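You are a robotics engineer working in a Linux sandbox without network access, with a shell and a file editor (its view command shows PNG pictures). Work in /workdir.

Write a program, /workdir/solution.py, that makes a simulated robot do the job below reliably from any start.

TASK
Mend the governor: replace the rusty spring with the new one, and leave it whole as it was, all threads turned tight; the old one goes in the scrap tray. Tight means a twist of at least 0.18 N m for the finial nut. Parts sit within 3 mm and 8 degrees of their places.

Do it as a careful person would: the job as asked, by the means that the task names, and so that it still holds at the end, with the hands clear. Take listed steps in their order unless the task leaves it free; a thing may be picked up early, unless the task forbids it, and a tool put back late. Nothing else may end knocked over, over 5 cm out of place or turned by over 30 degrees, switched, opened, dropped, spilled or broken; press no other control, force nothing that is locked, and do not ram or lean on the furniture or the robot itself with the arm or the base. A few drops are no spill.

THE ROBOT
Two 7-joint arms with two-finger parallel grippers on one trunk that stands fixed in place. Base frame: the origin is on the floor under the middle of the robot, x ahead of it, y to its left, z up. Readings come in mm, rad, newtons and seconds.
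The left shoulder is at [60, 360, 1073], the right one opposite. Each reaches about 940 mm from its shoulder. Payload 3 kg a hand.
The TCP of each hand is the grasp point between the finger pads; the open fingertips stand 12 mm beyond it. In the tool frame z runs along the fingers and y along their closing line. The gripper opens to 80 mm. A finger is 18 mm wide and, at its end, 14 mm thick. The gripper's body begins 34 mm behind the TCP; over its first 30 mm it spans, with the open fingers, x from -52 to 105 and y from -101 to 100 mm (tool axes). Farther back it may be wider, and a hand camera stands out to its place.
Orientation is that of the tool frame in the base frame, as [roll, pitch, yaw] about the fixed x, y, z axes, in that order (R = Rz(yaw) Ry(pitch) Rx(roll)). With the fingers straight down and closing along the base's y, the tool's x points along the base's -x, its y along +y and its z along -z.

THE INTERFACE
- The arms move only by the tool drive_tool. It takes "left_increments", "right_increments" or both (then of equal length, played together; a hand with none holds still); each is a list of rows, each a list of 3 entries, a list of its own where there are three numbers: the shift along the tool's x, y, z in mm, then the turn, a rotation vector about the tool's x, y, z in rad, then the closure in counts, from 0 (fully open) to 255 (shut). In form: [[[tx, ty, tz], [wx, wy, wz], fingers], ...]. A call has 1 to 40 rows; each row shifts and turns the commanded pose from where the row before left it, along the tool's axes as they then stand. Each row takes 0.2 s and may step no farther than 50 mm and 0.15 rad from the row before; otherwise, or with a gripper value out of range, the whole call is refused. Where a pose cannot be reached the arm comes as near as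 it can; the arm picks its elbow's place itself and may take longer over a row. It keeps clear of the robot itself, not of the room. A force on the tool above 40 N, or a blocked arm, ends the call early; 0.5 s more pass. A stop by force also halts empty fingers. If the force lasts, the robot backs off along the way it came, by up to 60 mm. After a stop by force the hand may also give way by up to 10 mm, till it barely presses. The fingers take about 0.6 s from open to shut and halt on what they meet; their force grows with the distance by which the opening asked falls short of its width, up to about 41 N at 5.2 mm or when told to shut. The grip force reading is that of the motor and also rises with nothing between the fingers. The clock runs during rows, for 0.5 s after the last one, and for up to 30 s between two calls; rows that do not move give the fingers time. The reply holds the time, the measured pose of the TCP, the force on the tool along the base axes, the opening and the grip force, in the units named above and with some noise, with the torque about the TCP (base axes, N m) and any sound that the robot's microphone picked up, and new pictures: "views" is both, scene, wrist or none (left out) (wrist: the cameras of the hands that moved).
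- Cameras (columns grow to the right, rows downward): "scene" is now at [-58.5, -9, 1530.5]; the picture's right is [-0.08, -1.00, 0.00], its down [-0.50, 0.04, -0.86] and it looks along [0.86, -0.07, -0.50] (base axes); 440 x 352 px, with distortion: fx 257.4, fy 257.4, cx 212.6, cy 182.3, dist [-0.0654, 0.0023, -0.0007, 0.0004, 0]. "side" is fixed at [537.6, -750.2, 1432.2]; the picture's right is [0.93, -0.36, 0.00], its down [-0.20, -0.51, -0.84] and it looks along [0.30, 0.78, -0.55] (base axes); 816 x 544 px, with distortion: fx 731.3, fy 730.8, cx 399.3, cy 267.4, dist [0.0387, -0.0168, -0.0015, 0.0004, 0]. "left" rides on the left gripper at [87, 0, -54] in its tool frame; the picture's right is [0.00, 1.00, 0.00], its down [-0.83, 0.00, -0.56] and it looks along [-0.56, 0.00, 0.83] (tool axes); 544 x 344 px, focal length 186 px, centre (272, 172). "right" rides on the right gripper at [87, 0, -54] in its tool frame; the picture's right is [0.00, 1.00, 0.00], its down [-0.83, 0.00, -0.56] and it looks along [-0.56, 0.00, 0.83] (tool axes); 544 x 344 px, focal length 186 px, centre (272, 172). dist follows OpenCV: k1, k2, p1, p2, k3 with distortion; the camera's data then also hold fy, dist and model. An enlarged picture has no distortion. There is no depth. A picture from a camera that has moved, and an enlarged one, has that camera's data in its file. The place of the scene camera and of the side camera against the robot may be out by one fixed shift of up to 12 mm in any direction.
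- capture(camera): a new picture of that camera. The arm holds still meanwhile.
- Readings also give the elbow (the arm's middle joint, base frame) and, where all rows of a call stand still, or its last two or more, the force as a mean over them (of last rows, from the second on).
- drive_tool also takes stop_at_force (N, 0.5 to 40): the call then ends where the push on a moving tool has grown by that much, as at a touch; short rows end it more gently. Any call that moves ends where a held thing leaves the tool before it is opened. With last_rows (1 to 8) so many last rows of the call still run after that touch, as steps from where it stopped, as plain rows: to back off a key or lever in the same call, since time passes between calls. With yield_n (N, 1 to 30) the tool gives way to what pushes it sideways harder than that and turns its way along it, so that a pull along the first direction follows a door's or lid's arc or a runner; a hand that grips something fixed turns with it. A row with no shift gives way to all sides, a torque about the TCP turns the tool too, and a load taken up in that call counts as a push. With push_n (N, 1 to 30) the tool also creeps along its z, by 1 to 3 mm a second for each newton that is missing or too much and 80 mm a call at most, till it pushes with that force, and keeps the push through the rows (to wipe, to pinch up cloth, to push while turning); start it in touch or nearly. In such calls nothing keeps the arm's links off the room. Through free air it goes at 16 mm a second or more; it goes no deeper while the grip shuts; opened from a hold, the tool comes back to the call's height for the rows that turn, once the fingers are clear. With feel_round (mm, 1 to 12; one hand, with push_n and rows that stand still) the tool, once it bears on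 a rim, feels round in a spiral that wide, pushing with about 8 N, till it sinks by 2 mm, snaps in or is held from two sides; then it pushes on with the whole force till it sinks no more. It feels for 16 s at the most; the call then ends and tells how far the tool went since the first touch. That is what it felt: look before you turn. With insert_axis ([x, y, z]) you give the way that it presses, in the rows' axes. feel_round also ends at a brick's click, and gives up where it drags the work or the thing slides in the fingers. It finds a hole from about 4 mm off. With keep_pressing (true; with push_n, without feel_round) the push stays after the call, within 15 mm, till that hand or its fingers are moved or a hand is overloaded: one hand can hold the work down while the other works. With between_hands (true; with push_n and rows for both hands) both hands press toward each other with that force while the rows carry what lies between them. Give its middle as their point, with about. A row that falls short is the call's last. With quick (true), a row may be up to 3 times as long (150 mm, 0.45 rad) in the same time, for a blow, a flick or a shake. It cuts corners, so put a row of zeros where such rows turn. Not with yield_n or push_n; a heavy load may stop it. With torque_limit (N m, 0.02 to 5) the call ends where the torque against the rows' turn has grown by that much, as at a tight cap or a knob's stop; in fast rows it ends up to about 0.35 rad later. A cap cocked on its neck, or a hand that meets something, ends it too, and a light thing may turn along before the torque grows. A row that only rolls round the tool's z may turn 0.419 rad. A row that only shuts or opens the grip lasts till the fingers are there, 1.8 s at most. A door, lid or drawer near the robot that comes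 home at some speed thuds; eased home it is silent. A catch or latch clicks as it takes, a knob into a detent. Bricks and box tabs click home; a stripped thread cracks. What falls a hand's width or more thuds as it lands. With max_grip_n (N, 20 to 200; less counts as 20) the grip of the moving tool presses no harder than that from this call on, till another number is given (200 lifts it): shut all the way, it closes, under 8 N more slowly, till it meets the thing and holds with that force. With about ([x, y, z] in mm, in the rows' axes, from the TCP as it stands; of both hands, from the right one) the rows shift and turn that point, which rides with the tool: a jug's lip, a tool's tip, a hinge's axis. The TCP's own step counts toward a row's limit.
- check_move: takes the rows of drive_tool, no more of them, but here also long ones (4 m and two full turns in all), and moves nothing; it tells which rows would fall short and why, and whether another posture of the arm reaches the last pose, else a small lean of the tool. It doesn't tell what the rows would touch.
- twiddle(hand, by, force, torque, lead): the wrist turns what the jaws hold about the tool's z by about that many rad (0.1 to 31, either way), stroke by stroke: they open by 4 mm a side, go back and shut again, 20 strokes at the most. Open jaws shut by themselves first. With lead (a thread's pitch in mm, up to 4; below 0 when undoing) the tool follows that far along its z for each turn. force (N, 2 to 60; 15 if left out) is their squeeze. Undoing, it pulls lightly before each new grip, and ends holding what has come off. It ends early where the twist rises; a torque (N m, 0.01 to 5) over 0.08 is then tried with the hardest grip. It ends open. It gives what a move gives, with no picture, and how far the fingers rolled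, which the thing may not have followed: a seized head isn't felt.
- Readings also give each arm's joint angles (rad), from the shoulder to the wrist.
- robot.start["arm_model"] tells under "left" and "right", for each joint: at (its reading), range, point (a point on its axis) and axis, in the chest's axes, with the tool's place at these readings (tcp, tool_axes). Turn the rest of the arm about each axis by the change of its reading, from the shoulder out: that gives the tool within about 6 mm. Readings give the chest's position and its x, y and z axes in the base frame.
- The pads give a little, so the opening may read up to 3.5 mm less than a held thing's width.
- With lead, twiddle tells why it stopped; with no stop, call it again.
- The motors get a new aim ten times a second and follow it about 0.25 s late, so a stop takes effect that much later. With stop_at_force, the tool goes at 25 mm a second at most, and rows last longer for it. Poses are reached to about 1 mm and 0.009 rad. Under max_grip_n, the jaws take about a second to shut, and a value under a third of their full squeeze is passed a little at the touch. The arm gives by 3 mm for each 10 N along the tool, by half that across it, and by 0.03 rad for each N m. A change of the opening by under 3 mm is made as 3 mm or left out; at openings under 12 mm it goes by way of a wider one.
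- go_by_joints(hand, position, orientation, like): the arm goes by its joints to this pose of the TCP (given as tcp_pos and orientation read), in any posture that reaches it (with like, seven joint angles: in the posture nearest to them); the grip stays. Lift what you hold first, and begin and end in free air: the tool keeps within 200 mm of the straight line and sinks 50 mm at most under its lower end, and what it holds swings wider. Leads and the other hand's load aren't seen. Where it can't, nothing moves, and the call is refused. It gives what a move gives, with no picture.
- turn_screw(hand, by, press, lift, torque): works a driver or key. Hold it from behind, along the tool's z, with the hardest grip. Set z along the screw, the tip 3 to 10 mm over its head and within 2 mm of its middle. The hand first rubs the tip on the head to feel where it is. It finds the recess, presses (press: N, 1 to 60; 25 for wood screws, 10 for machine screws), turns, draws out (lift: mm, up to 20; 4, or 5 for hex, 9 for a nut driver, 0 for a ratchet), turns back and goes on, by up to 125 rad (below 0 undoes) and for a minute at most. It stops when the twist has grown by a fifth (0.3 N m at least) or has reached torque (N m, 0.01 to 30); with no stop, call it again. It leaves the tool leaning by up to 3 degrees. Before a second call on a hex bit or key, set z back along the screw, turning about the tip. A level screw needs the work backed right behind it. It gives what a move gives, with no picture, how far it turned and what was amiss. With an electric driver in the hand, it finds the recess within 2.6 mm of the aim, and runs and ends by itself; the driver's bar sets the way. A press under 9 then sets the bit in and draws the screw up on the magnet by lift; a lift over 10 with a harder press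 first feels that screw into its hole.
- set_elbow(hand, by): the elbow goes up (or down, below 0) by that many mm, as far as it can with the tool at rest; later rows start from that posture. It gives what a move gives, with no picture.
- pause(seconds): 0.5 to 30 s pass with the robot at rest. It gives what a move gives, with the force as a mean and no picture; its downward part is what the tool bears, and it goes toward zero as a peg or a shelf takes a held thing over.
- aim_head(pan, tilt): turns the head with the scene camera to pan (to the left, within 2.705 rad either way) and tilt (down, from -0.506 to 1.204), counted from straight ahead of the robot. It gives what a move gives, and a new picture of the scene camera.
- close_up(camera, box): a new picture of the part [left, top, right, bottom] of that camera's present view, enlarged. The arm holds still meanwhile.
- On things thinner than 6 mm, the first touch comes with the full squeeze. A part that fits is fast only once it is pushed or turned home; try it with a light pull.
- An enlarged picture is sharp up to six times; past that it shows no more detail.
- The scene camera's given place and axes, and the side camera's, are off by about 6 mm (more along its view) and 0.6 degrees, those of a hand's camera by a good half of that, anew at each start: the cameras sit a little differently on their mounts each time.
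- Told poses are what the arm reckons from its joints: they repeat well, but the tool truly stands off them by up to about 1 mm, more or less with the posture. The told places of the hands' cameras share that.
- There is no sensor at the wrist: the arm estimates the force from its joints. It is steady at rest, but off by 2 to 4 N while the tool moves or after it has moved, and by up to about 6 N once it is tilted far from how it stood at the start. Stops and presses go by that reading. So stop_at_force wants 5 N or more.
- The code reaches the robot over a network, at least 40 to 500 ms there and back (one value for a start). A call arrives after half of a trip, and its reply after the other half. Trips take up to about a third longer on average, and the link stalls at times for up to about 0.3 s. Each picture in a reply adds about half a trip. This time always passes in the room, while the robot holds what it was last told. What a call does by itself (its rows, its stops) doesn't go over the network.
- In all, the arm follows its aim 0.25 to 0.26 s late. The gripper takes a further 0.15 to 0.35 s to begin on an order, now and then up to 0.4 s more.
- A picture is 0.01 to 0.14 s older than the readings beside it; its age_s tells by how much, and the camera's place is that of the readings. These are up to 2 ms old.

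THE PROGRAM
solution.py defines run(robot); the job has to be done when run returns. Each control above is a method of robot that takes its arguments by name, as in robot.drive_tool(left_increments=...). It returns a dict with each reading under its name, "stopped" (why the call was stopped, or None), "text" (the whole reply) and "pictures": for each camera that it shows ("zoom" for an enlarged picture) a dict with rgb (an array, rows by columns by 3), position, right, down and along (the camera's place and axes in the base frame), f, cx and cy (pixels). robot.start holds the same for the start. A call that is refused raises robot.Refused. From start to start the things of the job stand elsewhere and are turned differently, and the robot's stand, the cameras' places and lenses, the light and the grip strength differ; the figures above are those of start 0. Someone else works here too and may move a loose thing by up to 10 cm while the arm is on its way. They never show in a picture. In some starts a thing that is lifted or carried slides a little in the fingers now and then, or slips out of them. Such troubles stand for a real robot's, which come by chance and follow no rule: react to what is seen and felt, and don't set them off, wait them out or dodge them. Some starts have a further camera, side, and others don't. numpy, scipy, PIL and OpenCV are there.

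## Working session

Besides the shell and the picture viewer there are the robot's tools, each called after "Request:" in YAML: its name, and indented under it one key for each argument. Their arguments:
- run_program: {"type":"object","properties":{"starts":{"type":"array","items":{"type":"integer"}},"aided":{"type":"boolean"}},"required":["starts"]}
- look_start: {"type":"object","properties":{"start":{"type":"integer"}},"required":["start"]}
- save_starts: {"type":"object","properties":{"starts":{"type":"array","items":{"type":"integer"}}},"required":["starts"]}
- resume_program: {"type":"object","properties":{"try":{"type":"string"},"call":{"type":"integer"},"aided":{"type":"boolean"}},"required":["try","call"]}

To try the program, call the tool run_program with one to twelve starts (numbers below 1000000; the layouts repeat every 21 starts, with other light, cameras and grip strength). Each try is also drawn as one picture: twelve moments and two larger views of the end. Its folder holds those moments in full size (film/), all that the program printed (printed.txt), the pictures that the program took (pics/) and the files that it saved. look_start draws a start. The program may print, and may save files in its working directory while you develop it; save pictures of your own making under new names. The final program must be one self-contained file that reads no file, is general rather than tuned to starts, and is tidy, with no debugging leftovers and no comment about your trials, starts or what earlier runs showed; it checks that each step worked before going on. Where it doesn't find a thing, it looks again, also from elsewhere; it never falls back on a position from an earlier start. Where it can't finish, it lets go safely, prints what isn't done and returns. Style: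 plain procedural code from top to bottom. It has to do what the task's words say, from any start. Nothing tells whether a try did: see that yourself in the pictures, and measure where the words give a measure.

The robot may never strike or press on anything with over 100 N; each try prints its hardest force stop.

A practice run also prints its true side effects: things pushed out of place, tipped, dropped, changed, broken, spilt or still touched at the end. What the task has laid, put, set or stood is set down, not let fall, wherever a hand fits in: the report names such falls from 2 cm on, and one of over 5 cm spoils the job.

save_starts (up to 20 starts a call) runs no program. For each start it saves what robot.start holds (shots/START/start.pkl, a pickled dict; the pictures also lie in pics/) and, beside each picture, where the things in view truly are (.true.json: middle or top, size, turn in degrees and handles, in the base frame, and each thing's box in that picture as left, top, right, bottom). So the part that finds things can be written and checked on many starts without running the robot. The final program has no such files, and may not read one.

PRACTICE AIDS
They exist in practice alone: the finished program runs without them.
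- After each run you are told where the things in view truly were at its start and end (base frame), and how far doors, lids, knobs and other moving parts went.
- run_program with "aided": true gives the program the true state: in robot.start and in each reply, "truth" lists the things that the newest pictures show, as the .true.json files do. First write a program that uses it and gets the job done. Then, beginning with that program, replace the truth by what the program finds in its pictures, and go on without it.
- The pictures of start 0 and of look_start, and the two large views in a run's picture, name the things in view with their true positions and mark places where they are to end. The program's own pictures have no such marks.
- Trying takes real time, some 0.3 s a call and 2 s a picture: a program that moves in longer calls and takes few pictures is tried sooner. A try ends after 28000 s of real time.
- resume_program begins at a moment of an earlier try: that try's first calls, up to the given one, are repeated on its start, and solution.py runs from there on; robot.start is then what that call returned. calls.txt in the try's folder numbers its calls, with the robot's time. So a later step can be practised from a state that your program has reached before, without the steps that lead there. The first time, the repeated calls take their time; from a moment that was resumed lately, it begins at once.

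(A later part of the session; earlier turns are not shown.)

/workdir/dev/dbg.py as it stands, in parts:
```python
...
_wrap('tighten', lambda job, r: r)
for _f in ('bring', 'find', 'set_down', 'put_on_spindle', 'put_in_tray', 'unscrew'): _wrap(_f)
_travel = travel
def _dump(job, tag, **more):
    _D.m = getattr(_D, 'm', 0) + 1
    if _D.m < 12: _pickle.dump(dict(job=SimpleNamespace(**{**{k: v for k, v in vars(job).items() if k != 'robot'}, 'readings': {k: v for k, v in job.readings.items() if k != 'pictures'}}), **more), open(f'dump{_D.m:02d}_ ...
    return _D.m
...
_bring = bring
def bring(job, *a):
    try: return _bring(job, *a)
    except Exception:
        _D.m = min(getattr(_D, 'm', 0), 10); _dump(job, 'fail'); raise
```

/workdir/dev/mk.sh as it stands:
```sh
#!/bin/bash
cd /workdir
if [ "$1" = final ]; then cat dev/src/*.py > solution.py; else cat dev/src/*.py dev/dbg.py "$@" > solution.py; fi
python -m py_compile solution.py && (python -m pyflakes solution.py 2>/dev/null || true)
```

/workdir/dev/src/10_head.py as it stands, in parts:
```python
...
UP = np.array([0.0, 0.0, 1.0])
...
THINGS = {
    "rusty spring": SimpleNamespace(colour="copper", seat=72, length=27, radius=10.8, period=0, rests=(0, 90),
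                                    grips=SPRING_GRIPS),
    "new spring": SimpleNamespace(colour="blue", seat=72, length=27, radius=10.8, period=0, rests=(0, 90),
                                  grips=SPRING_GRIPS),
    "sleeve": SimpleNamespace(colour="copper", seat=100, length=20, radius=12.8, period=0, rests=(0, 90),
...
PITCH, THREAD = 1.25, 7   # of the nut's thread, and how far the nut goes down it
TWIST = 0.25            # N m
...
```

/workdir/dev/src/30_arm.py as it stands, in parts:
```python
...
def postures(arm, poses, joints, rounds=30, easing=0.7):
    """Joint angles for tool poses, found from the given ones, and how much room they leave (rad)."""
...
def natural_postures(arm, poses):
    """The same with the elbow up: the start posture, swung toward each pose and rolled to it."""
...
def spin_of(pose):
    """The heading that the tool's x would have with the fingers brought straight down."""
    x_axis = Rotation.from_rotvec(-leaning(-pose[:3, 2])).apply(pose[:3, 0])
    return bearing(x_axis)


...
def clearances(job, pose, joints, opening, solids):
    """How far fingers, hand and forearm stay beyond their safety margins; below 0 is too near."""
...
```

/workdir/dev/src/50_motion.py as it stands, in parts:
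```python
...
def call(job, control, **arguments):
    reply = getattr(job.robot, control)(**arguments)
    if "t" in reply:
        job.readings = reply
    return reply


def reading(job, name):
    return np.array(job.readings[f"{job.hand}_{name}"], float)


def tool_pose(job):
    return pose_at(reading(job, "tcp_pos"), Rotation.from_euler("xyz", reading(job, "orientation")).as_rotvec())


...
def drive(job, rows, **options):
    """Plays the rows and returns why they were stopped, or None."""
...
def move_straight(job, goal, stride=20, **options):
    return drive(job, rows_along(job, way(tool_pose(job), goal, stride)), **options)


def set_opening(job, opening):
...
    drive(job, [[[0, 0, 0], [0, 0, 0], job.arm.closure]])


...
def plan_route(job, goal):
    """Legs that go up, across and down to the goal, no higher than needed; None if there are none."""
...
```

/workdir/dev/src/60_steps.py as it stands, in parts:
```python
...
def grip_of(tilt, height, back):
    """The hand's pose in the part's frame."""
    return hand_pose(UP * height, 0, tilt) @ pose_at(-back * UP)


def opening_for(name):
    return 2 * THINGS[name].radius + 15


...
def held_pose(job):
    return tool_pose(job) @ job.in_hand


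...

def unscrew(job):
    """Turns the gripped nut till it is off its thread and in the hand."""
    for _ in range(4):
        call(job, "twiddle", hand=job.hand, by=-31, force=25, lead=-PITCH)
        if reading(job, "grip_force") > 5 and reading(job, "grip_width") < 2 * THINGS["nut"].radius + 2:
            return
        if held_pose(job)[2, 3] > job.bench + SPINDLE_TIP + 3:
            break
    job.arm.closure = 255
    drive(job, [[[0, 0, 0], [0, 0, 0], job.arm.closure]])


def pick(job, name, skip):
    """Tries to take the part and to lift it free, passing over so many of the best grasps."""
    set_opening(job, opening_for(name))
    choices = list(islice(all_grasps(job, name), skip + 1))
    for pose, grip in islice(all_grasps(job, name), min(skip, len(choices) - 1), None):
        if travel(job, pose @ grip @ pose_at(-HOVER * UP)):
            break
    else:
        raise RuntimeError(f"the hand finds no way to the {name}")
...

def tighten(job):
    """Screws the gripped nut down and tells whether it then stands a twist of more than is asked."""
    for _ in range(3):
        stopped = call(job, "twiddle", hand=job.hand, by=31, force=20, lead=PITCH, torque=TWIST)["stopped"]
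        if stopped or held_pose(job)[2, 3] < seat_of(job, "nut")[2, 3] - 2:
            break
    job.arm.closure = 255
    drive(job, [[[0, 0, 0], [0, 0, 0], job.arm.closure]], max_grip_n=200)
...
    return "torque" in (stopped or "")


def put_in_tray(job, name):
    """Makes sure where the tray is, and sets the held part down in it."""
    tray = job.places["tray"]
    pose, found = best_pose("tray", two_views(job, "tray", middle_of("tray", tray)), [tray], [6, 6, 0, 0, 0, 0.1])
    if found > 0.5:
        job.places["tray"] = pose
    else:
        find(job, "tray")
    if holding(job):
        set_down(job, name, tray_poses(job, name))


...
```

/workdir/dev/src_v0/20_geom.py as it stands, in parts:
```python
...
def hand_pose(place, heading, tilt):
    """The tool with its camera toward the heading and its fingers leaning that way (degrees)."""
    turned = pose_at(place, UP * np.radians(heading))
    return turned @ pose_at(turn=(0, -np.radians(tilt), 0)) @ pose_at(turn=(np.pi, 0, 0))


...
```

```bash
cd /workdir
python - <<'EOF'
def sub(path, old, new):
    s=open(path).read(); assert old in s,(path,old); open(path,'w').write(s.replace(old,new))
p='dev/src/60_steps.py'
s=open(p).read()
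a=s.index('def unscrew('); b=s.index('def pick(')
s=s[:a]+'''def turn_nut(job, sense, **options):
    """Turns the nut down (1) or up (-1) in strokes, the hand keeping level with it; returns why that stopped."""
    height, turned = held_pose(job)[2, 3] - job.bench, 0.0
    for _ in range(8):
        reply = call(job, "twiddle", hand=job.hand, by=sense * 12.5, force=22, lead=sense * PITCH, **options)
        if reading(job, "grip_width") < 2 * THINGS["nut"].radius + 3:
            return reply["stopped"]
        job.arm.closure = closure_for(opening_for("nut"))
        turned += reply["fingers rolled"]
        foot = np.clip(height - turned * PITCH / (2 * np.pi), THINGS["nut"].seat, THINGS["nut"].seat + THREAD)
        tool = tool_pose(job)
        move_straight(job, hand_pose(job.stand[:3, 3] + (foot + 13) * UP, np.degrees(spin_of(tool)), 0), 5)
        job.in_hand = np.linalg.inv(grip_of(0, 13, 0))
        if reply["stopped"] or abs(turned) > 60:
            break
    set_opening(job, 0)
    return reply["stopped"]


'''+s[b:]
s=s.replace('''        unscrew(job)
''','''        turn_nut(job, -1)
''')
a=s.index('def tighten('); b=s.index('def put_in_tray(')
s=s[:a]+'''def tighten(job):
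    """Screws the gripped nut down and tells whether it then stands a twist of more than is asked."""
    turn_nut(job, 1, torque=TWIST)
    stopped = drive(job, [[[0, 0, 0], [0, 0, 0.05], job.arm.closure]] * 12, torque_limit=TWIST)
    return "torque" in (stopped or "")


'''+s[b:]
s=s.replace("    if found > 0.5:\n        job.places[\"tray\"] = pose","    if found > 0.45:\n        job.places[\"tray\"] = pose")
open(p,'w').write(s)
sub('dev/src/50_motion.py','''def set_opening(job, opening):
    job.arm.closure = int(round(255 * (1 - opening / 80)))''','''def closure_for(opening):
    return int(round(255 * (1 - opening / 80)))


def set_opening(job, opening):
    job.arm.closure = closure_for(opening)''')
sub('dev/dbg.py',"'put_in_tray', 'unscrew')","'put_in_tray')")
sub('dev/dbg.py',"""def bring(job, *a):
""","""def bring(job, *a):
    if a == ('nut', 'bench'): _dump(job, 'ready')
""")
EOF
dev/mk.sh
```

```text
(no output)
```

Request:
run_program:
  starts: [4,5,7,8,9,11,13,14,15,16]
  aided: true

```text
start 4: the program ran to its end; ended at 377 s after 123 calls; force stops 0; side effects: none; picture: runs/023_start4/film.png
truly, at the start (base frame, mm): spring middle [656.0, -108.0, 754.0], turned 171.0 degrees; governor sleeve middle [750.0, -5.0, 850.0], turned -90.0 degrees; three-ball governor head middle [755.0, -5.0, 886.0], turned -90.0 degrees; finial nut middle [750.0, -5.0, 925.0], turned -90.0 degrees; rusty spring middle [750.0, -5.0, 826.0], turned -90.0 degrees; scrap tray top [685.0, 145.0, 744.0], turned -90.0 degrees; pressure gauge middle [600.0, 264.0, 749.0], turned -82.0 degrees; steam whistle middle [691.0, 263.0, 749.0], turned -100.0 degrees; brown card box right front ear middle [630.0, 352.0, 741.0], turned to -0.0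 degrees (shut 90.0, open 0.0); scrap tray middle [685.0, 145.0, 752.0], turned -90.0 degrees
truly, at the end (base frame, mm): spring middle [656.0, -108.0, 754.0], turned 171.0 degrees; governor sleeve middle [750.0, -5.0, 850.0], turned -90.0 degrees; three-ball governor head middle [755.0, -5.0, 886.0], turned -90.0 degrees; finial nut middle [750.0, -5.0, 932.0], turned 126.0 degrees; rusty spring middle [750.0, -5.0, 826.0], turned -90.0 degrees; scrap tray top [685.0, 145.0, 744.0], turned -90.0 degrees; pressure gauge middle [600.0, 264.0, 749.0], turned -82.0 degrees; scrap tray middle [685.0, 145.0, 752.0], turned -90.0 degrees; steam whistle middle [691.0, 263.0, 749.0], turned -100.0 degrees; red handwheel middle [775.0, 260.0, 749.0], turned -90.0 degrees; brown card box right front ear middle [630.0, 352.0, 741.0], turned to -0.0 degrees (shut 90.0, open 0.0); brown card box right side middle [720.0, 352.0, 741.0], turned to 0.0 degrees (shut 90.0, open 0.0); bronze injector middle [854.0, 263.0, 749.0], turned -78.0 degrees; brown card box right back ear middle [808.0, 352.0, 741.0], turned to 0.0 degrees (shut 90.0, open 0.0); brown card box front wall middle [632.0, 465.0, 741.0], turned to -0.0 degrees (shut 90.0, open 0.0); brown card box wall top middle [607.0, 465.0, 741.0], turned to -0.0 degrees (shut 90.0, open 0.0)
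truly, parts that move: brown card box right front ear turns from 90 (shut) to 0 (open) degrees: -0 at the start, -0 to -0 on the way, -0 at the end; brown card box right side turns from 90 (shut) to 0 (open) degrees: 0 at the start, 0 to 0 on the way, 0 at the end; brown card box right back ear turns from 90 (shut) to 0 (open) degrees: 0 at the start, 0 to 0 on the way, 0 at the end; brown card box front wall turns from 90 (shut) to 0 (open) degrees: -0 at the start, -0 to -0 on the way, -0 at the end; brown card box inner wall turns from 90 (shut) to 0 (open) degrees: 0 at the start, 0 to 0 on the way, 0 at the end; brown card box wall top turns from 90 (shut) to 0 (open) degrees: -0 at the start, -0 to -0 on the way, -0 at the end
The nut is not in the fingers.
Stopped: the nut is nowhere to be seen. Not done: nut to the bench, head to the bench, sleeve to the bench, rusty spring to the tray, new spring to the spindle, sleeve to the spindle, head to the spindle, nut to the spindle

start 5: the program ran to its end; ended at 424 s after 267 calls; force stops 0; side effects: none; picture: runs/023_start5/film.png
truly, at the start (base frame, mm): spring middle [463.0, -26.0, 754.0], turned -175.0 degrees; governor sleeve middle [545.0, -200.0, 850.0], turned -180.0 degrees; three-ball governor head middle [545.0, -205.0, 886.0], turned -180.0 degrees; finial nut middle [545.0, -200.0, 925.0], turned -180.0 degrees; rusty spring middle [545.0, -200.0, 826.0], turned -180.0 degrees; scrap tray top [695.0, -135.0, 744.0], turned -180.0 degrees; leaflet middle [556.0, -454.0, 873.0], turned -178.0 degrees
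truly, at the end (base frame, mm): spring middle [463.0, -26.0, 754.0], turned -175.0 degrees; governor sleeve middle [545.0, -200.0, 850.0], turned -180.0 degrees; three-ball governor head middle [545.0, -205.0, 886.0], turned -180.0 degrees; finial nut middle [545.0, -200.0, 932.0], turned 0.0 degrees; rusty spring middle [545.0, -200.0, 826.0], turned -180.0 degrees; scrap tray top [695.0, -135.0, 744.0], turned -180.0 degrees; peg board middle [390.0, -165.0, 750.0], turned -180.0 degrees; leaflet middle [556.0, -454.0, 873.0], turned -178.0 degrees; scrap tray middle [695.0, -135.0, 752.0], turned -180.0 degrees
truly, parts that move: brown card box right side turns from 90 (shut) to 0 (open) degrees: 0 at the start, 0 to 0 on the way, 0 at the end; brown card box right back ear turns from 90 (shut) to 0 (open) degrees: 0 at the start, 0 to 0 on the way, 0 at the end; brown card box right front ear turns from 90 (shut) to 0 (open) degrees: -0 at the start, -0 to -0 on the way, -0 at the end; brown card box wall top turns from 90 (shut) to 0 (open) degrees: -0 at the start, -0 to -0 on the way, -0 at the end; brown card box inner wall turns from 90 (shut) to 0 (open) degrees: 0 at the start, 0 to 0 on the way, 0 at the end
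The nut is not in the fingers.
Stopped: the nut is nowhere to be seen. Not done: nut to the bench, head to the bench, sleeve to the bench, rusty spring to the tray, new spring to the spindle, sleeve to the spindle, head to the spindle, nut to the spindle

start 7: the program ran to its end; ended at 208 s after 187 calls; force stops 0; side effects: none; picture: runs/023_start7/film.png
truly, at the start (base frame, mm): spring middle [633.0, -199.0, 754.0], turned 123.0 degrees; governor sleeve middle [545.0, -100.0, 850.0], turned -180.0 degrees; three-ball governor head middle [545.0, -105.0, 886.0], turned -180.0 degrees; finial nut middle [545.0, -100.0, 925.0], turned -180.0 degrees; rusty spring middle [545.0, -100.0, 826.0], turned -180.0 degrees; scrap tray top [695.0, -35.0, 744.0], turned -180.0 degrees; leaflet middle [550.0, -414.0, 873.0], turned -176.0 degrees; peg board middle [390.0, -65.0, 750.0], turned -180.0 degrees; scrap tray middle [695.0, -35.0, 752.0], turned -180.0 degrees
truly, at the end (base frame, mm): spring middle [633.0, -199.0, 754.0], turned 123.0 degrees; governor sleeve middle [545.0, -100.0, 850.0], turned -180.0 degrees; three-ball governor head middle [545.0, -105.0, 886.0], turned -180.0 degrees; finial nut middle [545.0, -100.0, 926.0], turned 141.0 degrees; rusty spring middle [545.0, -100.0, 826.0], turned -180.0 degrees; scrap tray top [695.0, -35.0, 744.0], turned -180.0 degrees; leaflet middle [550.0, -414.0, 873.0], turned -176.0 degrees; peg board middle [390.0, -65.0, 750.0], turned -180.0 degrees
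truly, parts that move: brown card box right side turns from 90 (shut) to 0 (open) degrees: 0 at the start, 0 to 0 on the way, 0 at the end; brown card box right back ear turns from 90 (shut) to 0 (open) degrees: 0 at the start, 0 to 0 on the way, 0 at the end; brown card box right front ear turns from 90 (shut) to 0 (open) degrees: -0 at the start, -0 to -0 on the way, -0 at the end; brown card box right lid wing turns from 90 (shut) to 0 (open) degrees: 0 at the start, 0 to 0 on the way, 0 at the end
The nut is not in the fingers.
Stopped: the nut is nowhere to be seen. Not done: nut to the bench, head to the bench, sleeve to the bench, rusty spring to the tray, new spring to the spindle, sleeve to the spindle, head to the spindle, nut to the spindle

start 8: the program ran to its end; ended at 30 s after 34 calls; force stops 0; side effects: none; picture: runs/023_start8/film.png
truly, at the start (base frame, mm): spring middle [695.0, -99.0, 754.0], turned -64.0 degrees; governor sleeve middle [750.0, -5.0, 850.0], turned -90.0 degrees; three-ball governor head middle [755.0, -5.0, 886.0], turned -90.0 degrees; finial nut middle [750.0, -5.0, 925.0], turned -90.0 degrees; rusty spring middle [750.0, -5.0, 826.0], turned -90.0 degrees; scrap tray top [685.0, 145.0, 744.0], turned -90.0 degrees; pressure gauge middle [600.0, 264.0, 749.0], turned -82.0 degrees; steam whistle middle [691.0, 263.0, 749.0], turned -100.0 degrees; brown card box right front ear middle [630.0, 352.0, 741.0], turned to -0.0 degrees (shut 90.0, open 0.0)
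truly, at the end (base frame, mm): spring middle [695.0, -99.0, 754.0], turned -64.0 degrees; governor sleeve middle [750.0, -5.0, 850.0], turned -90.0 degrees; three-ball governor head middle [755.0, -5.0, 886.0], turned -90.0 degrees; finial nut middle [750.0, -5.0, 925.0], turned -90.0 degrees; rusty spring middle [750.0, -5.0, 826.0], turned -90.0 degrees; scrap tray top [685.0, 145.0, 744.0], turned -90.0 degrees
truly, parts that move: brown card box right front ear turns from 90 (shut) to 0 (open) degrees: -0 at the start, -0 to -0 on the way, -0 at the end
Stopped: the governor is nowhere to be seen. Not done: nut to the bench, head to the bench, sleeve to the bench, rusty spring to the tray, new spring to the spindle, sleeve to the spindle, head to the spindle, nut to the spindle

start 9: the program crashed; ended at 484 s after 193 calls; force stops 0; side effects: none; picture: runs/023_start9/film.png
truly, at the start (base frame, mm): spring middle [777.0, 5.0, 754.0], turned -65.0 degrees; governor sleeve middle [750.0, -105.0, 850.0], turned -90.0 degrees; three-ball governor head middle [755.0, -105.0, 886.0], turned -90.0 degrees; finial nut middle [750.0, -105.0, 925.0], turned -90.0 degrees; rusty spring middle [750.0, -105.0, 826.0], turned -90.0 degrees; scrap tray top [614.0, -129.0, 744.0], turned -6.0 degrees; pressure gauge middle [600.0, 164.0, 749.0], turned -82.0 degrees; brown card box right front ear middle [630.0, 252.0, 741.0], turned to -0.0 degrees (shut 90.0, open 0.0); steam whistle middle [691.0, 164.0, 749.0], turned -100.0 degrees
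truly, at the end (base frame, mm): spring middle [834.0, -52.0, 754.0], turned -59.0 degrees; governor sleeve middle [708.0, 74.0, 750.0], turned 158.0 degrees; three-ball governor head middle [620.0, 31.0, 766.0], turned -79.0 degrees; finial nut middle [614.0, 28.0, 805.0], turned 28.0 degrees; rusty spring middle [609.0, -129.0, 758.0], turned -58.0 degrees; scrap tray top [614.0, -129.0, 744.0], turned -5.0 degrees; scrap tray middle [614.0, -129.0, 752.0], turned -5.0 degrees; peg board middle [715.0, -260.0, 750.0], turned -90.0 degrees; leaflet middle [1027.0, -97.0, 873.0], turned -91.0 degrees; red handwheel middle [775.0, 160.0, 749.0], turned -90.0 degrees; bronze injector middle [854.0, 164.0, 749.0], turned -78.0 degrees; steam whistle middle [691.0, 164.0, 749.0], turned -100.0 degrees; pressure gauge middle [600.0, 164.0, 749.0], turned -82.0 degrees; brown card box right back ear middle [808.0, 252.0, 741.0], turned to 0.0 degrees (shut 90.0, open 0.0); brown card box right side middle [720.0, 252.0, 741.0], turned to 0.0 degrees (shut 90.0, open 0.0); brown card box right front ear middle [630.0, 252.0, 741.0], turned to -0.0 degrees (shut 90.0, open 0.0)
truly, parts that move: brown card box right front ear turns from 90 (shut) to 0 (open) degrees: -0 at the start, -0 to -0 on the way, -0 at the end; brown card box right side turns from 90 (shut) to 0 (open) degrees: 0 at the start, 0 to 0 on the way, 0 at the end; brown card box right back ear turns from 90 (shut) to 0 (open) degrees: 0 at the start, 0 to 0 on the way, 0 at the end; brown card box wall top turns from 90 (shut) to 0 (open) degrees: -0 at the start, -0 to -0 on the way, -0 at the end; brown card box inner wall turns from 90 (shut) to 0 (open) degrees: 0 at the start, 0 to 0 on the way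, 0 at the end; brown card box right lid wing turns from 90 (shut) to 0 (open) degrees: 0 at the start, 0 to 0 on the way, 0 at the end; brown card box front wall turns from 90 (shut) to 0 (open) degrees: -0 at the start, -0 to -0 on the way, -0 at the end
The nut is not in the fingers.
Traceback (most recent call last):
  File "solution.py", line 1244, in run
    bring(job, *steps[0])
    ~~~~~^^^^^^^^^^^^^^^^
  File "solution.py", line 1325, in bring
    try: return _bring(job, *a)
                ~~~~~~^^^^^^^^^
  File "solution.py", line 1298, in g
    try: r = f(job, *a, **k)
             ~^^^^^^^^^^^^^^
  File "solution.py", line 1218, in bring
    pick(job, name, attempt // 2)
    ~~~~^^^^^^^^^^^^^^^^^^^^^^^^^
  File "solution.py", line 1298, in g
    try: r = f(job, *a, **k)
             ~^^^^^^^^^^^^^^
  File "solution.py", line 1070, in pick
    for pose, grip in islice(all_grasps(job, name), min(skip, len(choices) - 1), None):
                      ~~~~~~^^^^^^^^^^^^^^^^^^^^^^^^^^^^^^^^^^^^^^^^^^^^^^^^^^^^^^^^^^
ValueError: Indices for islice() must be None or an integer: 0 <= x <= sys.maxsize.

start 11: the program ran to its end; ended at 456 s after 250 calls; force stops 0; side effects: none; picture: runs/023_start11/film.png
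truly, at the start (base frame, mm): spring middle [245.0, -103.0, 754.0], turned 144.0 degrees; governor sleeve middle [445.0, -200.0, 850.0], turned -180.0 degrees; three-ball governor head middle [445.0, -205.0, 886.0], turned -180.0 degrees; finial nut middle [445.0, -200.0, 925.0], turned -180.0 degrees; rusty spring middle [445.0, -200.0, 826.0], turned -180.0 degrees; scrap tray top [402.0, -85.0, 744.0], turned 6.0 degrees; leaflet middle [446.0, -492.0, 873.0], turned -178.0 degrees; scrap tray middle [402.0, -85.0, 752.0], turned 6.0 degrees
truly, at the end (base frame, mm): spring middle [245.0, -103.0, 754.0], turned 144.0 degrees; governor sleeve middle [445.0, -200.0, 850.0], turned -180.0 degrees; three-ball governor head middle [445.0, -205.0, 886.0], turned -180.0 degrees; finial nut middle [445.0, -200.0, 932.0], turned -53.0 degrees; rusty spring middle [445.0, -200.0, 826.0], turned -180.0 degrees; scrap tray top [402.0, -85.0, 744.0], turned 6.0 degrees; pressure gauge middle [714.0, -50.0, 749.0], turned -172.0 degrees; steam whistle middle [714.0, -141.0, 749.0], turned 170.0 degrees; red handwheel middle [710.0, -225.0, 749.0], turned -180.0 degrees; brown card box right front ear middle [802.0, -80.0, 741.0], turned to -0.0 degrees (shut 90.0, open 0.0); brown card box right side middle [802.0, -170.0, 741.0], turned to 0.0 degrees (shut 90.0, open 0.0); bronze injector middle [714.0, -304.0, 749.0], turned -168.0 degrees; brown card box right back ear middle [802.0, -258.0, 741.0], turned to 0.0 degrees (shut 90.0, open 0.0); scrap tray middle [402.0, -85.0, 752.0], turned 6.0 degrees; brown card box front wall middle [915.0, -82.0, 741.0], turned to -0.0 degrees (shut 90.0, open 0.0); brown card box wall top middle [915.0, -57.0, 741.0], turned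 to -0.0 degrees (shut 90.0, open 0.0)
truly, parts that move: brown card box right side turns from 90 (shut) to 0 (open) degrees: 0 at the start, 0 to 0 on the way, 0 at the end; brown card box right back ear turns from 90 (shut) to 0 (open) degrees: 0 at the start, 0 to 0 on the way, 0 at the end; brown card box right front ear turns from 90 (shut) to 0 (open) degrees: -0 at the start, -0 to -0 on the way, -0 at the end; brown card box inner wall turns from 90 (shut) to 0 (open) degrees: 0 at the start, 0 to 0 on the way, 0 at the end; brown card box front wall turns from 90 (shut) to 0 (open) degrees: -0 at the start, -0 to -0 on the way, -0 at the end; brown card box wall top turns from 90 (shut) to 0 (open) degrees: -0 at the start, -0 to -0 on the way, -0 at the end
The nut is not in the fingers.
Stopped: the nut is nowhere to be seen. Not done: nut to the bench, head to the bench, sleeve to the bench, rusty spring to the tray, new spring to the spindle, sleeve to the spindle, head to the spindle, nut to the spindle

start 13: the program ran to its end; ended at 572 s after 250 calls; force stops 0; side effects: none; picture: runs/023_start13/film.png
truly, at the start (base frame, mm): spring middle [383.0, -11.0, 754.0], turned -165.0 degrees; governor sleeve middle [445.0, -100.0, 850.0], turned -180.0 degrees; three-ball governor head middle [445.0, -105.0, 886.0], turned -180.0 degrees; finial nut middle [445.0, -100.0, 925.0], turned -180.0 degrees; rusty spring middle [445.0, -100.0, 826.0], turned -180.0 degrees; scrap tray top [595.0, -35.0, 744.0], turned -180.0 degrees; leaflet middle [445.0, -393.0, 873.0], turned -174.0 degrees; pressure gauge middle [714.0, 50.0, 749.0], turned -172.0 degrees; scrap tray middle [595.0, -35.0, 752.0], turned -180.0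 degrees
truly, at the end (base frame, mm): spring middle [383.0, -11.0, 754.0], turned -165.0 degrees; governor sleeve middle [445.0, -100.0, 850.0], turned -180.0 degrees; three-ball governor head middle [445.0, -105.0, 886.0], turned -180.0 degrees; finial nut middle [445.0, -100.0, 932.0], turned -28.0 degrees; rusty spring middle [445.0, -100.0, 826.0], turned -180.0 degrees; scrap tray top [595.0, -35.0, 744.0], turned -180.0 degrees; steam whistle middle [714.0, -41.0, 749.0], turned 170.0 degrees; pressure gauge middle [714.0, 50.0, 749.0], turned -172.0 degrees; red handwheel middle [710.0, -125.0, 749.0], turned -180.0 degrees; scrap tray middle [595.0, -35.0, 752.0], turned -180.0 degrees; brown card box right side middle [802.0, -70.0, 741.0], turned to 0.0 degrees (shut 90.0, open 0.0); brown card box right front ear middle [802.0, 20.0, 741.0], turned to -0.0 degrees (shut 90.0, open 0.0); brown card box right back ear middle [802.0, -158.0, 741.0], turned to 0.0 degrees (shut 90.0, open 0.0); bronze injector middle [714.0, -204.0, 749.0], turned -168.0 degrees; brown card box middle [915.0, -70.0, 741.0], turned -180.0 degrees; brown card box front wall middle [915.0, 18.0, 741.0], turned to -0.0 degrees (shut 90.0, open 0.0)
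truly, parts that move: brown card box right side turns from 90 (shut) to 0 (open) degrees: 0 at the start, 0 to 0 on the way, 0 at the end; brown card box right back ear turns from 90 (shut) to 0 (open) degrees: 0 at the start, 0 to 0 on the way, 0 at the end; brown card box right front ear turns from 90 (shut) to 0 (open) degrees: -0 at the start, -0 to -0 on the way, -0 at the end; brown card box right lid wing turns from 90 (shut) to 0 (open) degrees: 0 at the start, 0 to 0 on the way, 0 at the end; brown card box front wall turns from 90 (shut) to 0 (open) degrees: -0 at the start, -0 to -0 on the way, -0 at the end; brown card box wall top turns from 90 (shut) to 0 (open) degrees: -0 at the start, -0 to -0 on the way, -0 at the end
The nut is not in the fingers.
Stopped: the nut is nowhere to be seen. Not done: nut to the bench, head to the bench, sleeve to the bench, rusty spring to the tray, new spring to the spindle, sleeve to the spindle, head to the spindle, nut to the spindle

start 14: the program ran to its end; ended at 852 s after 447 calls; force stops 0; side effects: none; picture: runs/023_start14/film.png
truly, at the start (base frame, mm): spring middle [679.0, -54.0, 751.0], turned 86.0 degrees; governor sleeve middle [750.0, -105.0, 850.0], turned -90.0 degrees; three-ball governor head middle [755.0, -105.0, 886.0], turned -90.0 degrees; finial nut middle [750.0, -105.0, 925.0], turned -90.0 degrees; rusty spring middle [750.0, -105.0, 826.0], turned -90.0 degrees; scrap tray top [685.0, 45.0, 744.0], turned -90.0 degrees; pressure gauge middle [600.0, 164.0, 749.0], turned -82.0 degrees
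truly, at the end (base frame, mm): spring middle [750.0, -106.0, 826.0], turned 117.0 degrees; governor sleeve middle [750.0, -106.0, 850.0], turned -51.0 degrees; three-ball governor head middle [561.0, -76.0, 766.0], turned -90.0 degrees; finial nut middle [750.0, -105.0, 932.0], turned -174.0 degrees; rusty spring middle [683.0, 51.0, 758.0], turned 99.0 degrees; scrap tray top [685.0, 45.0, 744.0], turned -90.0 degrees; scrap tray middle [685.0, 45.0, 752.0], turned -90.0 degrees; steam whistle middle [691.0, 163.0, 749.0], turned -100.0 degrees; red handwheel middle [775.0, 160.0, 749.0], turned -90.0 degrees; pressure gauge middle [600.0, 164.0, 749.0], turned -82.0 degrees; bronze injector middle [854.0, 163.0, 749.0], turned -78.0 degrees; peg board middle [715.0, -260.0, 750.0], turned -90.0 degrees; leaflet middle [1010.0, -99.0, 873.0], turned -86.0 degrees; brown card box right side middle [720.0, 252.0, 741.0], turned to 0.0 degrees (shut 90.0, open 0.0); brown card box right front ear middle [630.0, 252.0, 741.0], turned to -0.0 degrees (shut 90.0, open 0.0); brown card box right back ear middle [808.0, 252.0, 741.0], turned to 0.0 degrees (shut 90.0, open 0.0)
truly, parts that move: brown card box right side turns from 90 (shut) to 0 (open) degrees: 0 at the start, 0 to 0 on the way, 0 at the end; brown card box right back ear turns from 90 (shut) to 0 (open) degrees: 0 at the start, 0 to 0 on the way, 0 at the end; brown card box right front ear turns from 90 (shut) to 0 (open) degrees: -0 at the start, -0 to -0 on the way, -0 at the end; brown card box right lid wing turns from 90 (shut) to 0 (open) degrees: 0 at the start, 0 to 0 on the way, 0 at the end; brown card box inner wall turns from 90 (shut) to 0 (open) degrees: 0 at the start, 0 to 0 on the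 way, 0 at the end; brown card box front wall turns from 90 (shut) to 0 (open) degrees: -0 at the start, -0 to -0 on the way, -0 at the end; brown card box wall top turns from 90 (shut) to 0 (open) degrees: -0 at the start, -0 to -0 on the way, -0 at the end
The nut is not in the fingers.
Stopped: the head is nowhere to be seen. Not done: head to the spindle, nut to the spindle

start 15: the program ran to its end; ended at 430 s after 160 calls; force stops 0; side effects: none; picture: runs/023_start15/film.png
truly, at the start (base frame, mm): spring middle [420.0, -35.0, 762.0], turned 45.0 degrees; governor sleeve middle [545.0, -100.0, 850.0], turned -180.0 degrees; three-ball governor head middle [545.0, -105.0, 886.0], turned -180.0 degrees; finial nut middle [545.0, -100.0, 925.0], turned -180.0 degrees; rusty spring middle [545.0, -100.0, 826.0], turned -180.0 degrees; scrap tray top [695.0, -35.0, 744.0], turned -180.0 degrees; leaflet middle [548.0, -386.0, 873.0], turned -178.0 degrees
truly, at the end (base frame, mm): spring middle [420.0, -35.0, 762.0], turned 45.0 degrees; governor sleeve middle [545.0, -100.0, 850.0], turned -180.0 degrees; three-ball governor head middle [545.0, -105.0, 886.0], turned -180.0 degrees; finial nut middle [545.0, -100.0, 932.0], turned -23.0 degrees; rusty spring middle [545.0, -100.0, 826.0], turned -180.0 degrees; scrap tray top [695.0, -35.0, 744.0], turned -180.0 degrees; steam whistle middle [814.0, -41.0, 749.0], turned 170.0 degrees; pressure gauge middle [814.0, 50.0, 749.0], turned -172.0 degrees; scrap tray middle [695.0, -35.0, 752.0], turned -180.0 degrees; red handwheel middle [810.0, -125.0, 749.0], turned -180.0 degrees; brown card box right front ear middle [902.0, 20.0, 741.0], turned to -0.0 degrees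 (shut 90.0, open 0.0); brown card box right side middle [902.0, -70.0, 741.0], turned to 0.0 degrees (shut 90.0, open 0.0); bronze injector middle [814.0, -204.0, 749.0], turned -168.0 degrees; brown card box right back ear middle [902.0, -158.0, 741.0], turned to 0.0 degrees (shut 90.0, open 0.0); brown card box front wall middle [1015.0, 18.0, 741.0], turned to -0.0 degrees (shut 90.0, open 0.0); brown card box middle [1015.0, -70.0, 741.0], turned -180.0 degrees
truly, parts that move: brown card box right side turns from 90 (shut) to 0 (open) degrees: 0 at the start, 0 to 0 on the way, 0 at the end; brown card box right back ear turns from 90 (shut) to 0 (open) degrees: 0 at the start, 0 to 0 on the way, 0 at the end; brown card box right front ear turns from 90 (shut) to 0 (open) degrees: -0 at the start, -0 to -0 on the way, -0 at the end; brown card box right lid wing turns from 90 (shut) to 0 (open) degrees: 0 at the start, 0 to 0 on the way, 0 at the end; brown card box wall top turns from 90 (shut) to 0 (open) degrees: -0 at the start, -0 to -0 on the way, -0 at the end; brown card box front wall turns from 90 (shut) to 0 (open) degrees: -0 at the start, -0 to -0 on the way, -0 at the end
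The nut is not in the fingers.
Stopped: the nut is nowhere to be seen. Not done: nut to the bench, head to the bench, sleeve to the bench, rusty spring to the tray, new spring to the spindle, sleeve to the spindle, head to the spindle, nut to the spindle

start 16: the program ran to its end; ended at 411 s after 184 calls; force stops 0; side effects: none; picture: runs/023_start16/film.png
truly, at the start (base frame, mm): spring middle [638.0, -60.0, 751.0], turned -48.0 degrees; governor sleeve middle [750.0, 95.0, 850.0], turned -90.0 degrees; three-ball governor head middle [755.0, 95.0, 886.0], turned -90.0 degrees; finial nut middle [750.0, 95.0, 925.0], turned -90.0 degrees; rusty spring middle [750.0, 95.0, 826.0], turned -90.0 degrees; scrap tray top [620.0, 95.0, 744.0], turned -7.0 degrees; pressure gauge middle [600.0, 364.0, 749.0], turned -82.0 degrees
truly, at the end (base frame, mm): spring middle [638.0, -60.0, 751.0], turned -48.0 degrees; governor sleeve middle [750.0, 95.0, 850.0], turned -90.0 degrees; three-ball governor head middle [755.0, 95.0, 886.0], turned -90.0 degrees; finial nut middle [750.0, 95.0, 932.0], turned 121.0 degrees; rusty spring middle [750.0, 95.0, 826.0], turned -90.0 degrees; scrap tray top [620.0, 95.0, 744.0], turned -7.0 degrees
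truly, parts that move: brown card box right side turns from 90 (shut) to 0 (open) degrees: 0 at the start, 0 to 0 on the way, 0 at the end; brown card box right front ear turns from 90 (shut) to 0 (open) degrees: -0 at the start, -0 to -0 on the way, -0 at the end; brown card box right back ear turns from 90 (shut) to 0 (open) degrees: 0 at the start, 0 to 0 on the way, 0 at the end; brown card box front wall turns from 90 (shut) to 0 (open) degrees: -0 at the start, -0 to -0 on the way, -0 at the end; brown card box wall top turns from 90 (shut) to 0 (open) degrees: -0 at the start, -0 to -0 on the way, -0 at the end; brown card box inner wall turns from 90 (shut) to 0 (open) degrees: 0 at the start, 0 to 0 on the way, 0 at the end
The nut is not in the fingers.
Stopped: the nut is nowhere to be seen. Not done: nut to the bench, head to the bench, sleeve to the bench, rusty spring to the tray, new spring to the spindle, sleeve to the spindle, head to the spindle, nut to the spindle
```

```bash
cd /workdir; for s in 5 7 9; do echo == $s; grep -A9 "pick nut 0" runs/023_start$s/log.txt | head -9 | sed 's/.hand.: .[a-z]*., //; s/{.*}//' | cut -c1-190; done; echo; grep -A12 "pick new spring" runs/023_start9/log.txt | cut -c1-200 | head -8; grep -h set_elbow runs/023*/log.txt | head -3 | cut -c1-250
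cat > dev/t_dump.py <<'EOF'
exec(open('dev/off.py').read())
NAMES=['fingers','fing/bench','hand','hand/clutter','hand/bench','arm','arm/bench']
def load(f):
    d=pickle.load(open(f,'rb')); job=d['job']; job.robot=SimpleNamespace(check_move=lambda **k:{}); return job,d
def why(job,goal):
    global way_is_free
    def wf(job,legs,things):
        joints,opening,room=reading(job,"joint angles")[None],float(reading(job,"grip_width")),[1.0]
        at_start=clearances(job,legs[0][0],joints[0],opening,things)
        for k,(leg,needed) in enumerate(zip(legs,(np.minimum(at_start,0)-1,6,6,6,-1))):
            for j,pose in enumerate(leg[1:]):
                joints,room=postures(job.arm,pose[None],joints,6,0.0 if room[0]>0.15 else 0.7); c=clearances(job,pose,joints[0],opening,things)
                if room[0]<-0.3 or (c<needed).any():
                    print(f'level {legs[1][0][2,3]:.0f} leg {k} {j+1}/{len(leg)-1} room {room[0]:.2f} q {joints[0]}',[(NAMES[i],round(c[i],1)) for i in np.flatnonzero(c<needed)]); return False
        return True
    old=way_is_free; way_is_free=wf; r=plan_route(job,goal); way_is_free=old; return r
if __name__=='__main__':
    job,d=load(sys.argv[1]); print(tool_pose(job)[:3,3],d['goal'][:3,3],reading(job,'joint angles')); print(natural_postures(job.arm,d['goal'][None])); why(job,d['goal'])
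EOF
python dev/t_dump.py runs/023_start8/dump01_travel.pkl
```

```text
== 5
  70.8 # 57    pick nut 0
 143.6 # 65        > twiddle  tcp [ 545.1 -199.4  929. ] w 41.0 F [-0.7  1.  -1.8] | fingers rolled: -12.497 strokes: 6 
 208.6 # 67        > twiddle  tcp [ 544.7 -200.4  931. ] w 41.0 F [ 0.6  1.5 -3.3] | fingers rolled: -12.497 strokes: 5 
 274.5 # 69        > twiddle  tcp [ 545.  -200.2  933.5] w 41.2 F [ 0.2  1.9 -0.7] | fingers rolled: -12.497 strokes: 5 
 293.7 # 71        > twiddle  tcp [ 545.1 -200.4  938.8] w 26.0 F [-0.5  1.8 -3.7] | fingers rolled: -3.316 strokes: 2 stopped: it has come off its thread and is still held 
 295.4 # 72      = pick held nut tcp [ 545.2 -200.4  948.9] tilt 0 head -122 q [ 0.92  0.73 -0.08  1.3   0.06  1.11  1.84] w 42.0 cpu 0.5
 295.4 # 72    find nut
 313.7 # 89        check_move: short
 313.7 # 90        check_move: short
== 7
  74.4 # 57    pick nut 0
  76.8 # 58        travel failed to [545.9 -99.7 972.4] dump 2 tcp [ 632.5 -198.9  845.8] tilt 0 head 90 q [ 0.69  1.21  0.21  0.73 -0.21  1.22 -0.74] w 42.0
  76.8 # 58        travel failed to [545.9 -99.7 972.4] dump 3 tcp [ 632.5 -198.9  845.8] tilt 0 head 90 q [ 0.69  1.21  0.21  0.73 -0.21  1.22 -0.74] w 42.0
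  76.8 # 58        travel failed to [545.9 -99.7 972.4] dump 4 tcp [ 632.5 -198.9  845.8] tilt 0 head 90 q [ 0.69  1.21  0.21  0.73 -0.21  1.22 -0.74] w 42.0
 130.4 # 65        > twiddle  tcp [ 543.6 -103.4  943.7] w 8.1 F [-2.   1.5  0.1] | fingers rolled: -5.445 strokes: 4 stopped: the grip shut on nothing 
 131.5 # 66      = pick held nut tcp [ 543.6 -103.4  943.7] tilt 20 head -162 q [ 1.19  0.69 -0.46  1.46  0.01  1.27  1.1 ] w 8.1 cpu 1.2
 131.5 # 66    find nut
 133.2 # 68        > drive_tool  tcp [ 542.9 -103.7 1015.5] w 0.0 F [-1.1  1.4  0.8] | stopped in row 3 (left hand): the held thing left the tool 
 133.2 # 68        travel failed to [ 495.   -51.6 1041.4] dump 5 tcp [ 542.9 -103.7 1015.5] tilt 20 head -162 q [ 1.19  0.62 -0.47  1.38 -0.02  1.41  1.08] w 0.0
== 9
  78.7 # 60    pick nut 0
 145.9 # 68        > twiddle  tcp [ 750.5 -104.5  926.9] w 41.0 F [ 1.6  0.8 -2.2] | fingers rolled: -12.497 strokes: 5 
 213.8 # 70        > twiddle  tcp [ 750.4 -104.4  927.8] w 41.0 F [ 1.6 -0.5 -2.8] | fingers rolled: -12.497 strokes: 6 
 281.2 # 72        > twiddle  tcp [ 750.7 -104.5  931.1] w 41.0 F [-0.1  0.2 -0.9] | fingers rolled: -12.497 strokes: 6 
 291.1 # 74        > twiddle  tcp [ 750.3 -104.   935.2] w 26.2 F [-0.6  0.8 -3. ] | fingers rolled: -2.269 strokes: 2 stopped: it has come off its thread and is still held 
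 292.4 # 75      = pick held nut tcp [ 750.  -104.   947.9] tilt 0 head 49 q [-0.1   0.83  0.66  1.32 -0.52  1.17 -3.39] w 42.2 cpu 0.5
 292.4 # 75    find nut
 310.8 # 91        fit5 nut found 0.00 mid [1013.3 -236.   754.4] tilt 0.0 moved [0. 0. 0.] | err [ 263.3 -131.  -177.6] true tilt 0 yaw 16.0
 318.4 # 99        fit6 nut found 0.75 mid [ 989.3 -193.   758.5] tilt 120.0 moved [9.  1.  4.1] | err [ 239.3  -88.  -173.5] true tilt 0 yaw 16.0

 439.1 #162    pick new spring 0
 444.7 #167        fit14 new spring found 0.00 mid [779.1   5.4 751.9] tilt 0.0 moved [-0. -0.  0.] | err [-54.9  57.4  -2.1] true tilt 0 yaw -59.0
 444.7 #167      = pick held None tcp [748.   22.2 791.1] tilt 50 head -28 q [ 0.66  1.06 -0.07  1.27 -1.18  0.78 -1.15] w 36.5 cpu 0.3
 444.7 #167    find new spring
 482.0 #192        fit15 new spring found 0.97 mid [835.6 -51.1 751.4] tilt 0.0 moved [-0.7  1.9 -3.5] | err [ 1.6  0.9 -2.6] true tilt 0 yaw -59.0
 482.0 #192        fit16 new spring found 0.96 mid [835.6 -51.2 751.9] tilt 0.0 moved [-0. -0.  0.] | err [ 1.6  0.8 -2.1] true tilt 0 yaw -59.0
 482.0 #192    pick new spring 0
 374.9 #155        > set_elbow {'hand': 'left', 'by': 36.89978286303358} tcp [659.7 -93.  843.5] w 42.0 F [-0.4  0.1 -0.3] |  [ 273.9  145.1 1194. ]
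 419.8 #220        > set_elbow {'hand': 'left', 'by': 18.86621509975157} tcp [ 353.7 -228.5 1070.7] w 42.0 F [-1.  -0.3  0. ] |  [  97.7  174.1 1338.9]
 425.6 #225        > set_elbow {'hand': 'left', 'by': 13.397463527100854} tcp [ 353.4 -228.1 1069.6] w 42.0 F [-0.2  0.4  0.6] |  [ 104.1  175.9 1339.1]
[ 525.1 -188.7 1222. ] [ 698.57  -35.67 1041.  ] [ 0.21 -0.21  0.13  1.91  0.03  1.44  0.33]
(array([[ 0.51,  0.56, -0.05,  1.34,  0.03,  1.24,  1.56]]), array([0.52]))
level 1222 leg 2 9/9 room -1.00 q [ 0.42  0.78  0.14  0.51 -0.1   1.85  1.59] []
level 1222 leg 3 4/4 room -1.00 q [ 0.38  0.78  0.26  0.51 -0.19  1.86  1.62] []
```

```bash
cd /workdir; python dev/t_dump.py runs/023_start7/dump02_travel.pkl | head -30; grep -h "= survey" runs/02[23]*/log.txt | cut -c14-100; grep -c "travel failed" runs/023*/log.txt; grep -v "fit\|check_move" runs/023_start14/log.txt | grep "travel failed" | cut -c1-200 | head
```

```text
[ 632.5 -198.9  845.8] [545.89 -99.68 972.36] [ 0.69  1.21  0.21  0.73 -0.21  1.22 -0.74]
(array([[ 0.72,  0.46,  0.04,  1.69, -0.02,  0.99, -0.62]]), array([0.9]))
level 972 leg 2 1/7 room -1.00 q [ 0.77  1.42  0.06  0.1  -0.06  1.73 -0.78] []
level 972 leg 1 1/7 room -1.00 q [ 0.77  1.4   0.09  0.1  -0.09  1.71 -0.8 ] []
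level 997 leg 0 7/8 room -1.00 q [ 0.75  1.15  0.08  0.48 -0.08  1.51 -0.78] []
level 997 leg 0 7/8 room -1.00 q [ 0.75  1.15  0.08  0.48 -0.08  1.51 -0.78] []
level 1022 leg 0 5/6 room -1.00 q [ 0.74  1.08  0.1   0.58 -0.09  1.49 -0.78] []
level 1022 leg 0 5/6 room -1.00 q [ 0.74  1.08  0.1   0.58 -0.09  1.49 -0.78] []
level 1047 leg 0 4/6 room -1.00 q [ 0.75  1.18  0.11  0.43 -0.1   1.54 -0.78] []
level 1047 leg 0 4/6 room -1.00 q [ 0.75  1.18  0.11  0.43 -0.1   1.54 -0.78] []
  = survey left stand [544.3 -99.7 740.5] yaw 179.9 mount [1.1 4.  2.2] cpu 1.8
  = survey left stand [ 444.9 -200.6  740.4] yaw 179.9 mount [ 3.1 -0.1  2.9] cpu 1.8
  = survey left stand [750.   -4.8 740.2] yaw -90.2 mount [-1.1 -4.1  2.4] cpu 1.8
  = survey left stand [ 445.5 -100.6  740.2] yaw 180.0 mount [-0.1  0.   3.4] cpu 1.9
  = survey right stand [ 750.6 -105.   739.8] yaw -90.1 mount [-4.4 -0.  -3.6] cpu 1.8
  = survey left stand [ 495.2 -149.6  739.2] yaw -180.0 mount [ 0.4 -0.5 -1. ] cpu 1.8
  = survey right stand [749.6  -4.5 739.2] yaw -89.9 mount [ 1.   1.8 -3.2] cpu 1.8
  = survey left stand [ 545.7 -199.3  740.5] yaw -180.0 mount [-2.   4.7  1.7] cpu 1.8
  = survey left stand [545.  -50.5 740.7] yaw 180.0 mount [ 0.5 -1.7  0.5] cpu 1.9
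  = survey left stand [545.9 -99.7 741.7] yaw -179.9 mount [ 1.8 -1.7  0.5] cpu 1.9
  = survey right stand [761.  -4. 706.] yaw 0.0 mount [0. 0. 0.] cpu 0.4
  = survey right stand [754. -11. 727.] yaw 0.0 mount [0. 0. 0.] cpu 0.4
  = survey right stand [747. -11. 734.] yaw 0.0 mount [0. 0. 0.] cpu 0.4
  = survey right stand [ 752.3 -103.9  738.7] yaw -90.0 mount [1.7 3.2 7.8] cpu 1.9
  = survey left stand [ 445.1 -200.8  740.1] yaw 180.0 mount [ 3.  -0.5  3. ] cpu 1.9
  = survey left stand [ 445.5 -100.7  740.3] yaw 179.9 mount [-0.3  0.2  3.5] cpu 1.9
  = survey right stand [ 750.6 -105.   739.8] yaw -90.1 mount [-4.6 -0.3 -3.4] cpu 2.0
  = survey left stand [ 544.3 -100.1  741.2] yaw 180.0 mount [-0.5  0.4  0.6] cpu 1.9
  = survey left stand [749.6  94.8 740.3] yaw -90.0 mount [-0.5 -2.  -5.9] cpu 2.0
  = survey right stand [749.4  -4.6 739.2] yaw -89.9 mount [ 1.   1.6 -3.2] cpu 2.0
  = survey left stand [ 546.  -199.4  740.3] yaw -179.9 mount [-2.3  4.4  1.5] cpu 2.0
  = survey left stand [545.9 -99.7 741.4] yaw -179.9 mount [ 1.9 -2.1  0.5] cpu 1.9
  = survey right stand [761.  -4. 706.] yaw 0.0 mount [0. 0. 0.] cpu 0.5
  = survey right stand [754. -11. 727.] yaw 0.0 mount [0. 0. 0.] cpu 0.6
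  = survey right stand [747. -11. 734.] yaw 0.0 mount [0. 0. 0.] cpu 0.5
  = survey right stand [ 752.3 -104.   738.4] yaw -90.1 mount [1.4 3.1 8.2] cpu 2.0
runs/023_start11/log.txt:11
runs/023_start13/log.txt:2
runs/023_start14/log.txt:82
runs/023_start15/log.txt:9
runs/023_start16/log.txt:0
runs/023_start4/log.txt:9
runs/023_start5/log.txt:39
runs/023_start7/log.txt:29
runs/023_start8/log.txt:12
runs/023_start9/log.txt:0
 302.0 # 90        travel failed to [ 853.8 -261.4  843.8] dump 2 tcp [ 685.2 -129.4 1040.1] tilt 0 head 110 q [ 0.34  0.39  0.02  1.62 -0.01  1.14  1.57] w 42.0
 302.0 # 90        travel failed to [ 853.8 -261.4  843.8] dump 3 tcp [ 685.2 -129.4 1040.1] tilt 0 head 110 q [ 0.34  0.39  0.02  1.62 -0.01  1.14  1.57] w 42.0
 302.0 # 90        travel failed to [ 853.8 -261.4  903.8] dump 4 tcp [ 685.2 -129.4 1040.1] tilt 0 head 110 q [ 0.34  0.39  0.02  1.62 -0.01  1.14  1.57] w 42.0
 302.0 # 90        travel failed to [ 853.8 -261.4  903.8] dump 5 tcp [ 685.2 -129.4 1040.1] tilt 0 head 110 q [ 0.34  0.39  0.02  1.62 -0.01  1.14  1.57] w 42.0
 302.0 # 90        travel failed to [ 853.8 -261.4  843.8] dump 6 tcp [ 685.2 -129.4 1040.1] tilt 0 head 110 q [ 0.34  0.39  0.02  1.62 -0.01  1.14  1.57] w 42.0
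 302.0 # 90        travel failed to [ 853.8 -261.4  843.8] dump 7 tcp [ 685.2 -129.4 1040.1] tilt 0 head 110 q [ 0.34  0.39  0.02  1.62 -0.01  1.14  1.57] w 42.0
 302.0 # 90        travel failed to [ 853.8 -261.4  843.8] dump 8 tcp [ 685.2 -129.4 1040.1] tilt 0 head 110 q [ 0.34  0.39  0.02  1.62 -0.01  1.14  1.57] w 42.0
 302.0 # 90        travel failed to [ 853.8 -261.4  903.8] dump 9 tcp [ 685.2 -129.4 1040.1] tilt 0 head 110 q [ 0.34  0.39  0.02  1.62 -0.01  1.14  1.57] w 42.0
 302.0 # 90        travel failed to [ 853.8 -261.4  903.8] dump 10 tcp [ 685.2 -129.4 1040.1] tilt 0 head 110 q [ 0.34  0.39  0.02  1.62 -0.01  1.14  1.57] w 42.0
 302.0 # 90        travel failed to [ 853.8 -261.4  843.8] dump 11 tcp [ 685.2 -129.4 1040.1] tilt 0 head 110 q [ 0.34  0.39  0.02  1.62 -0.01  1.14  1.57] w 42.0
```

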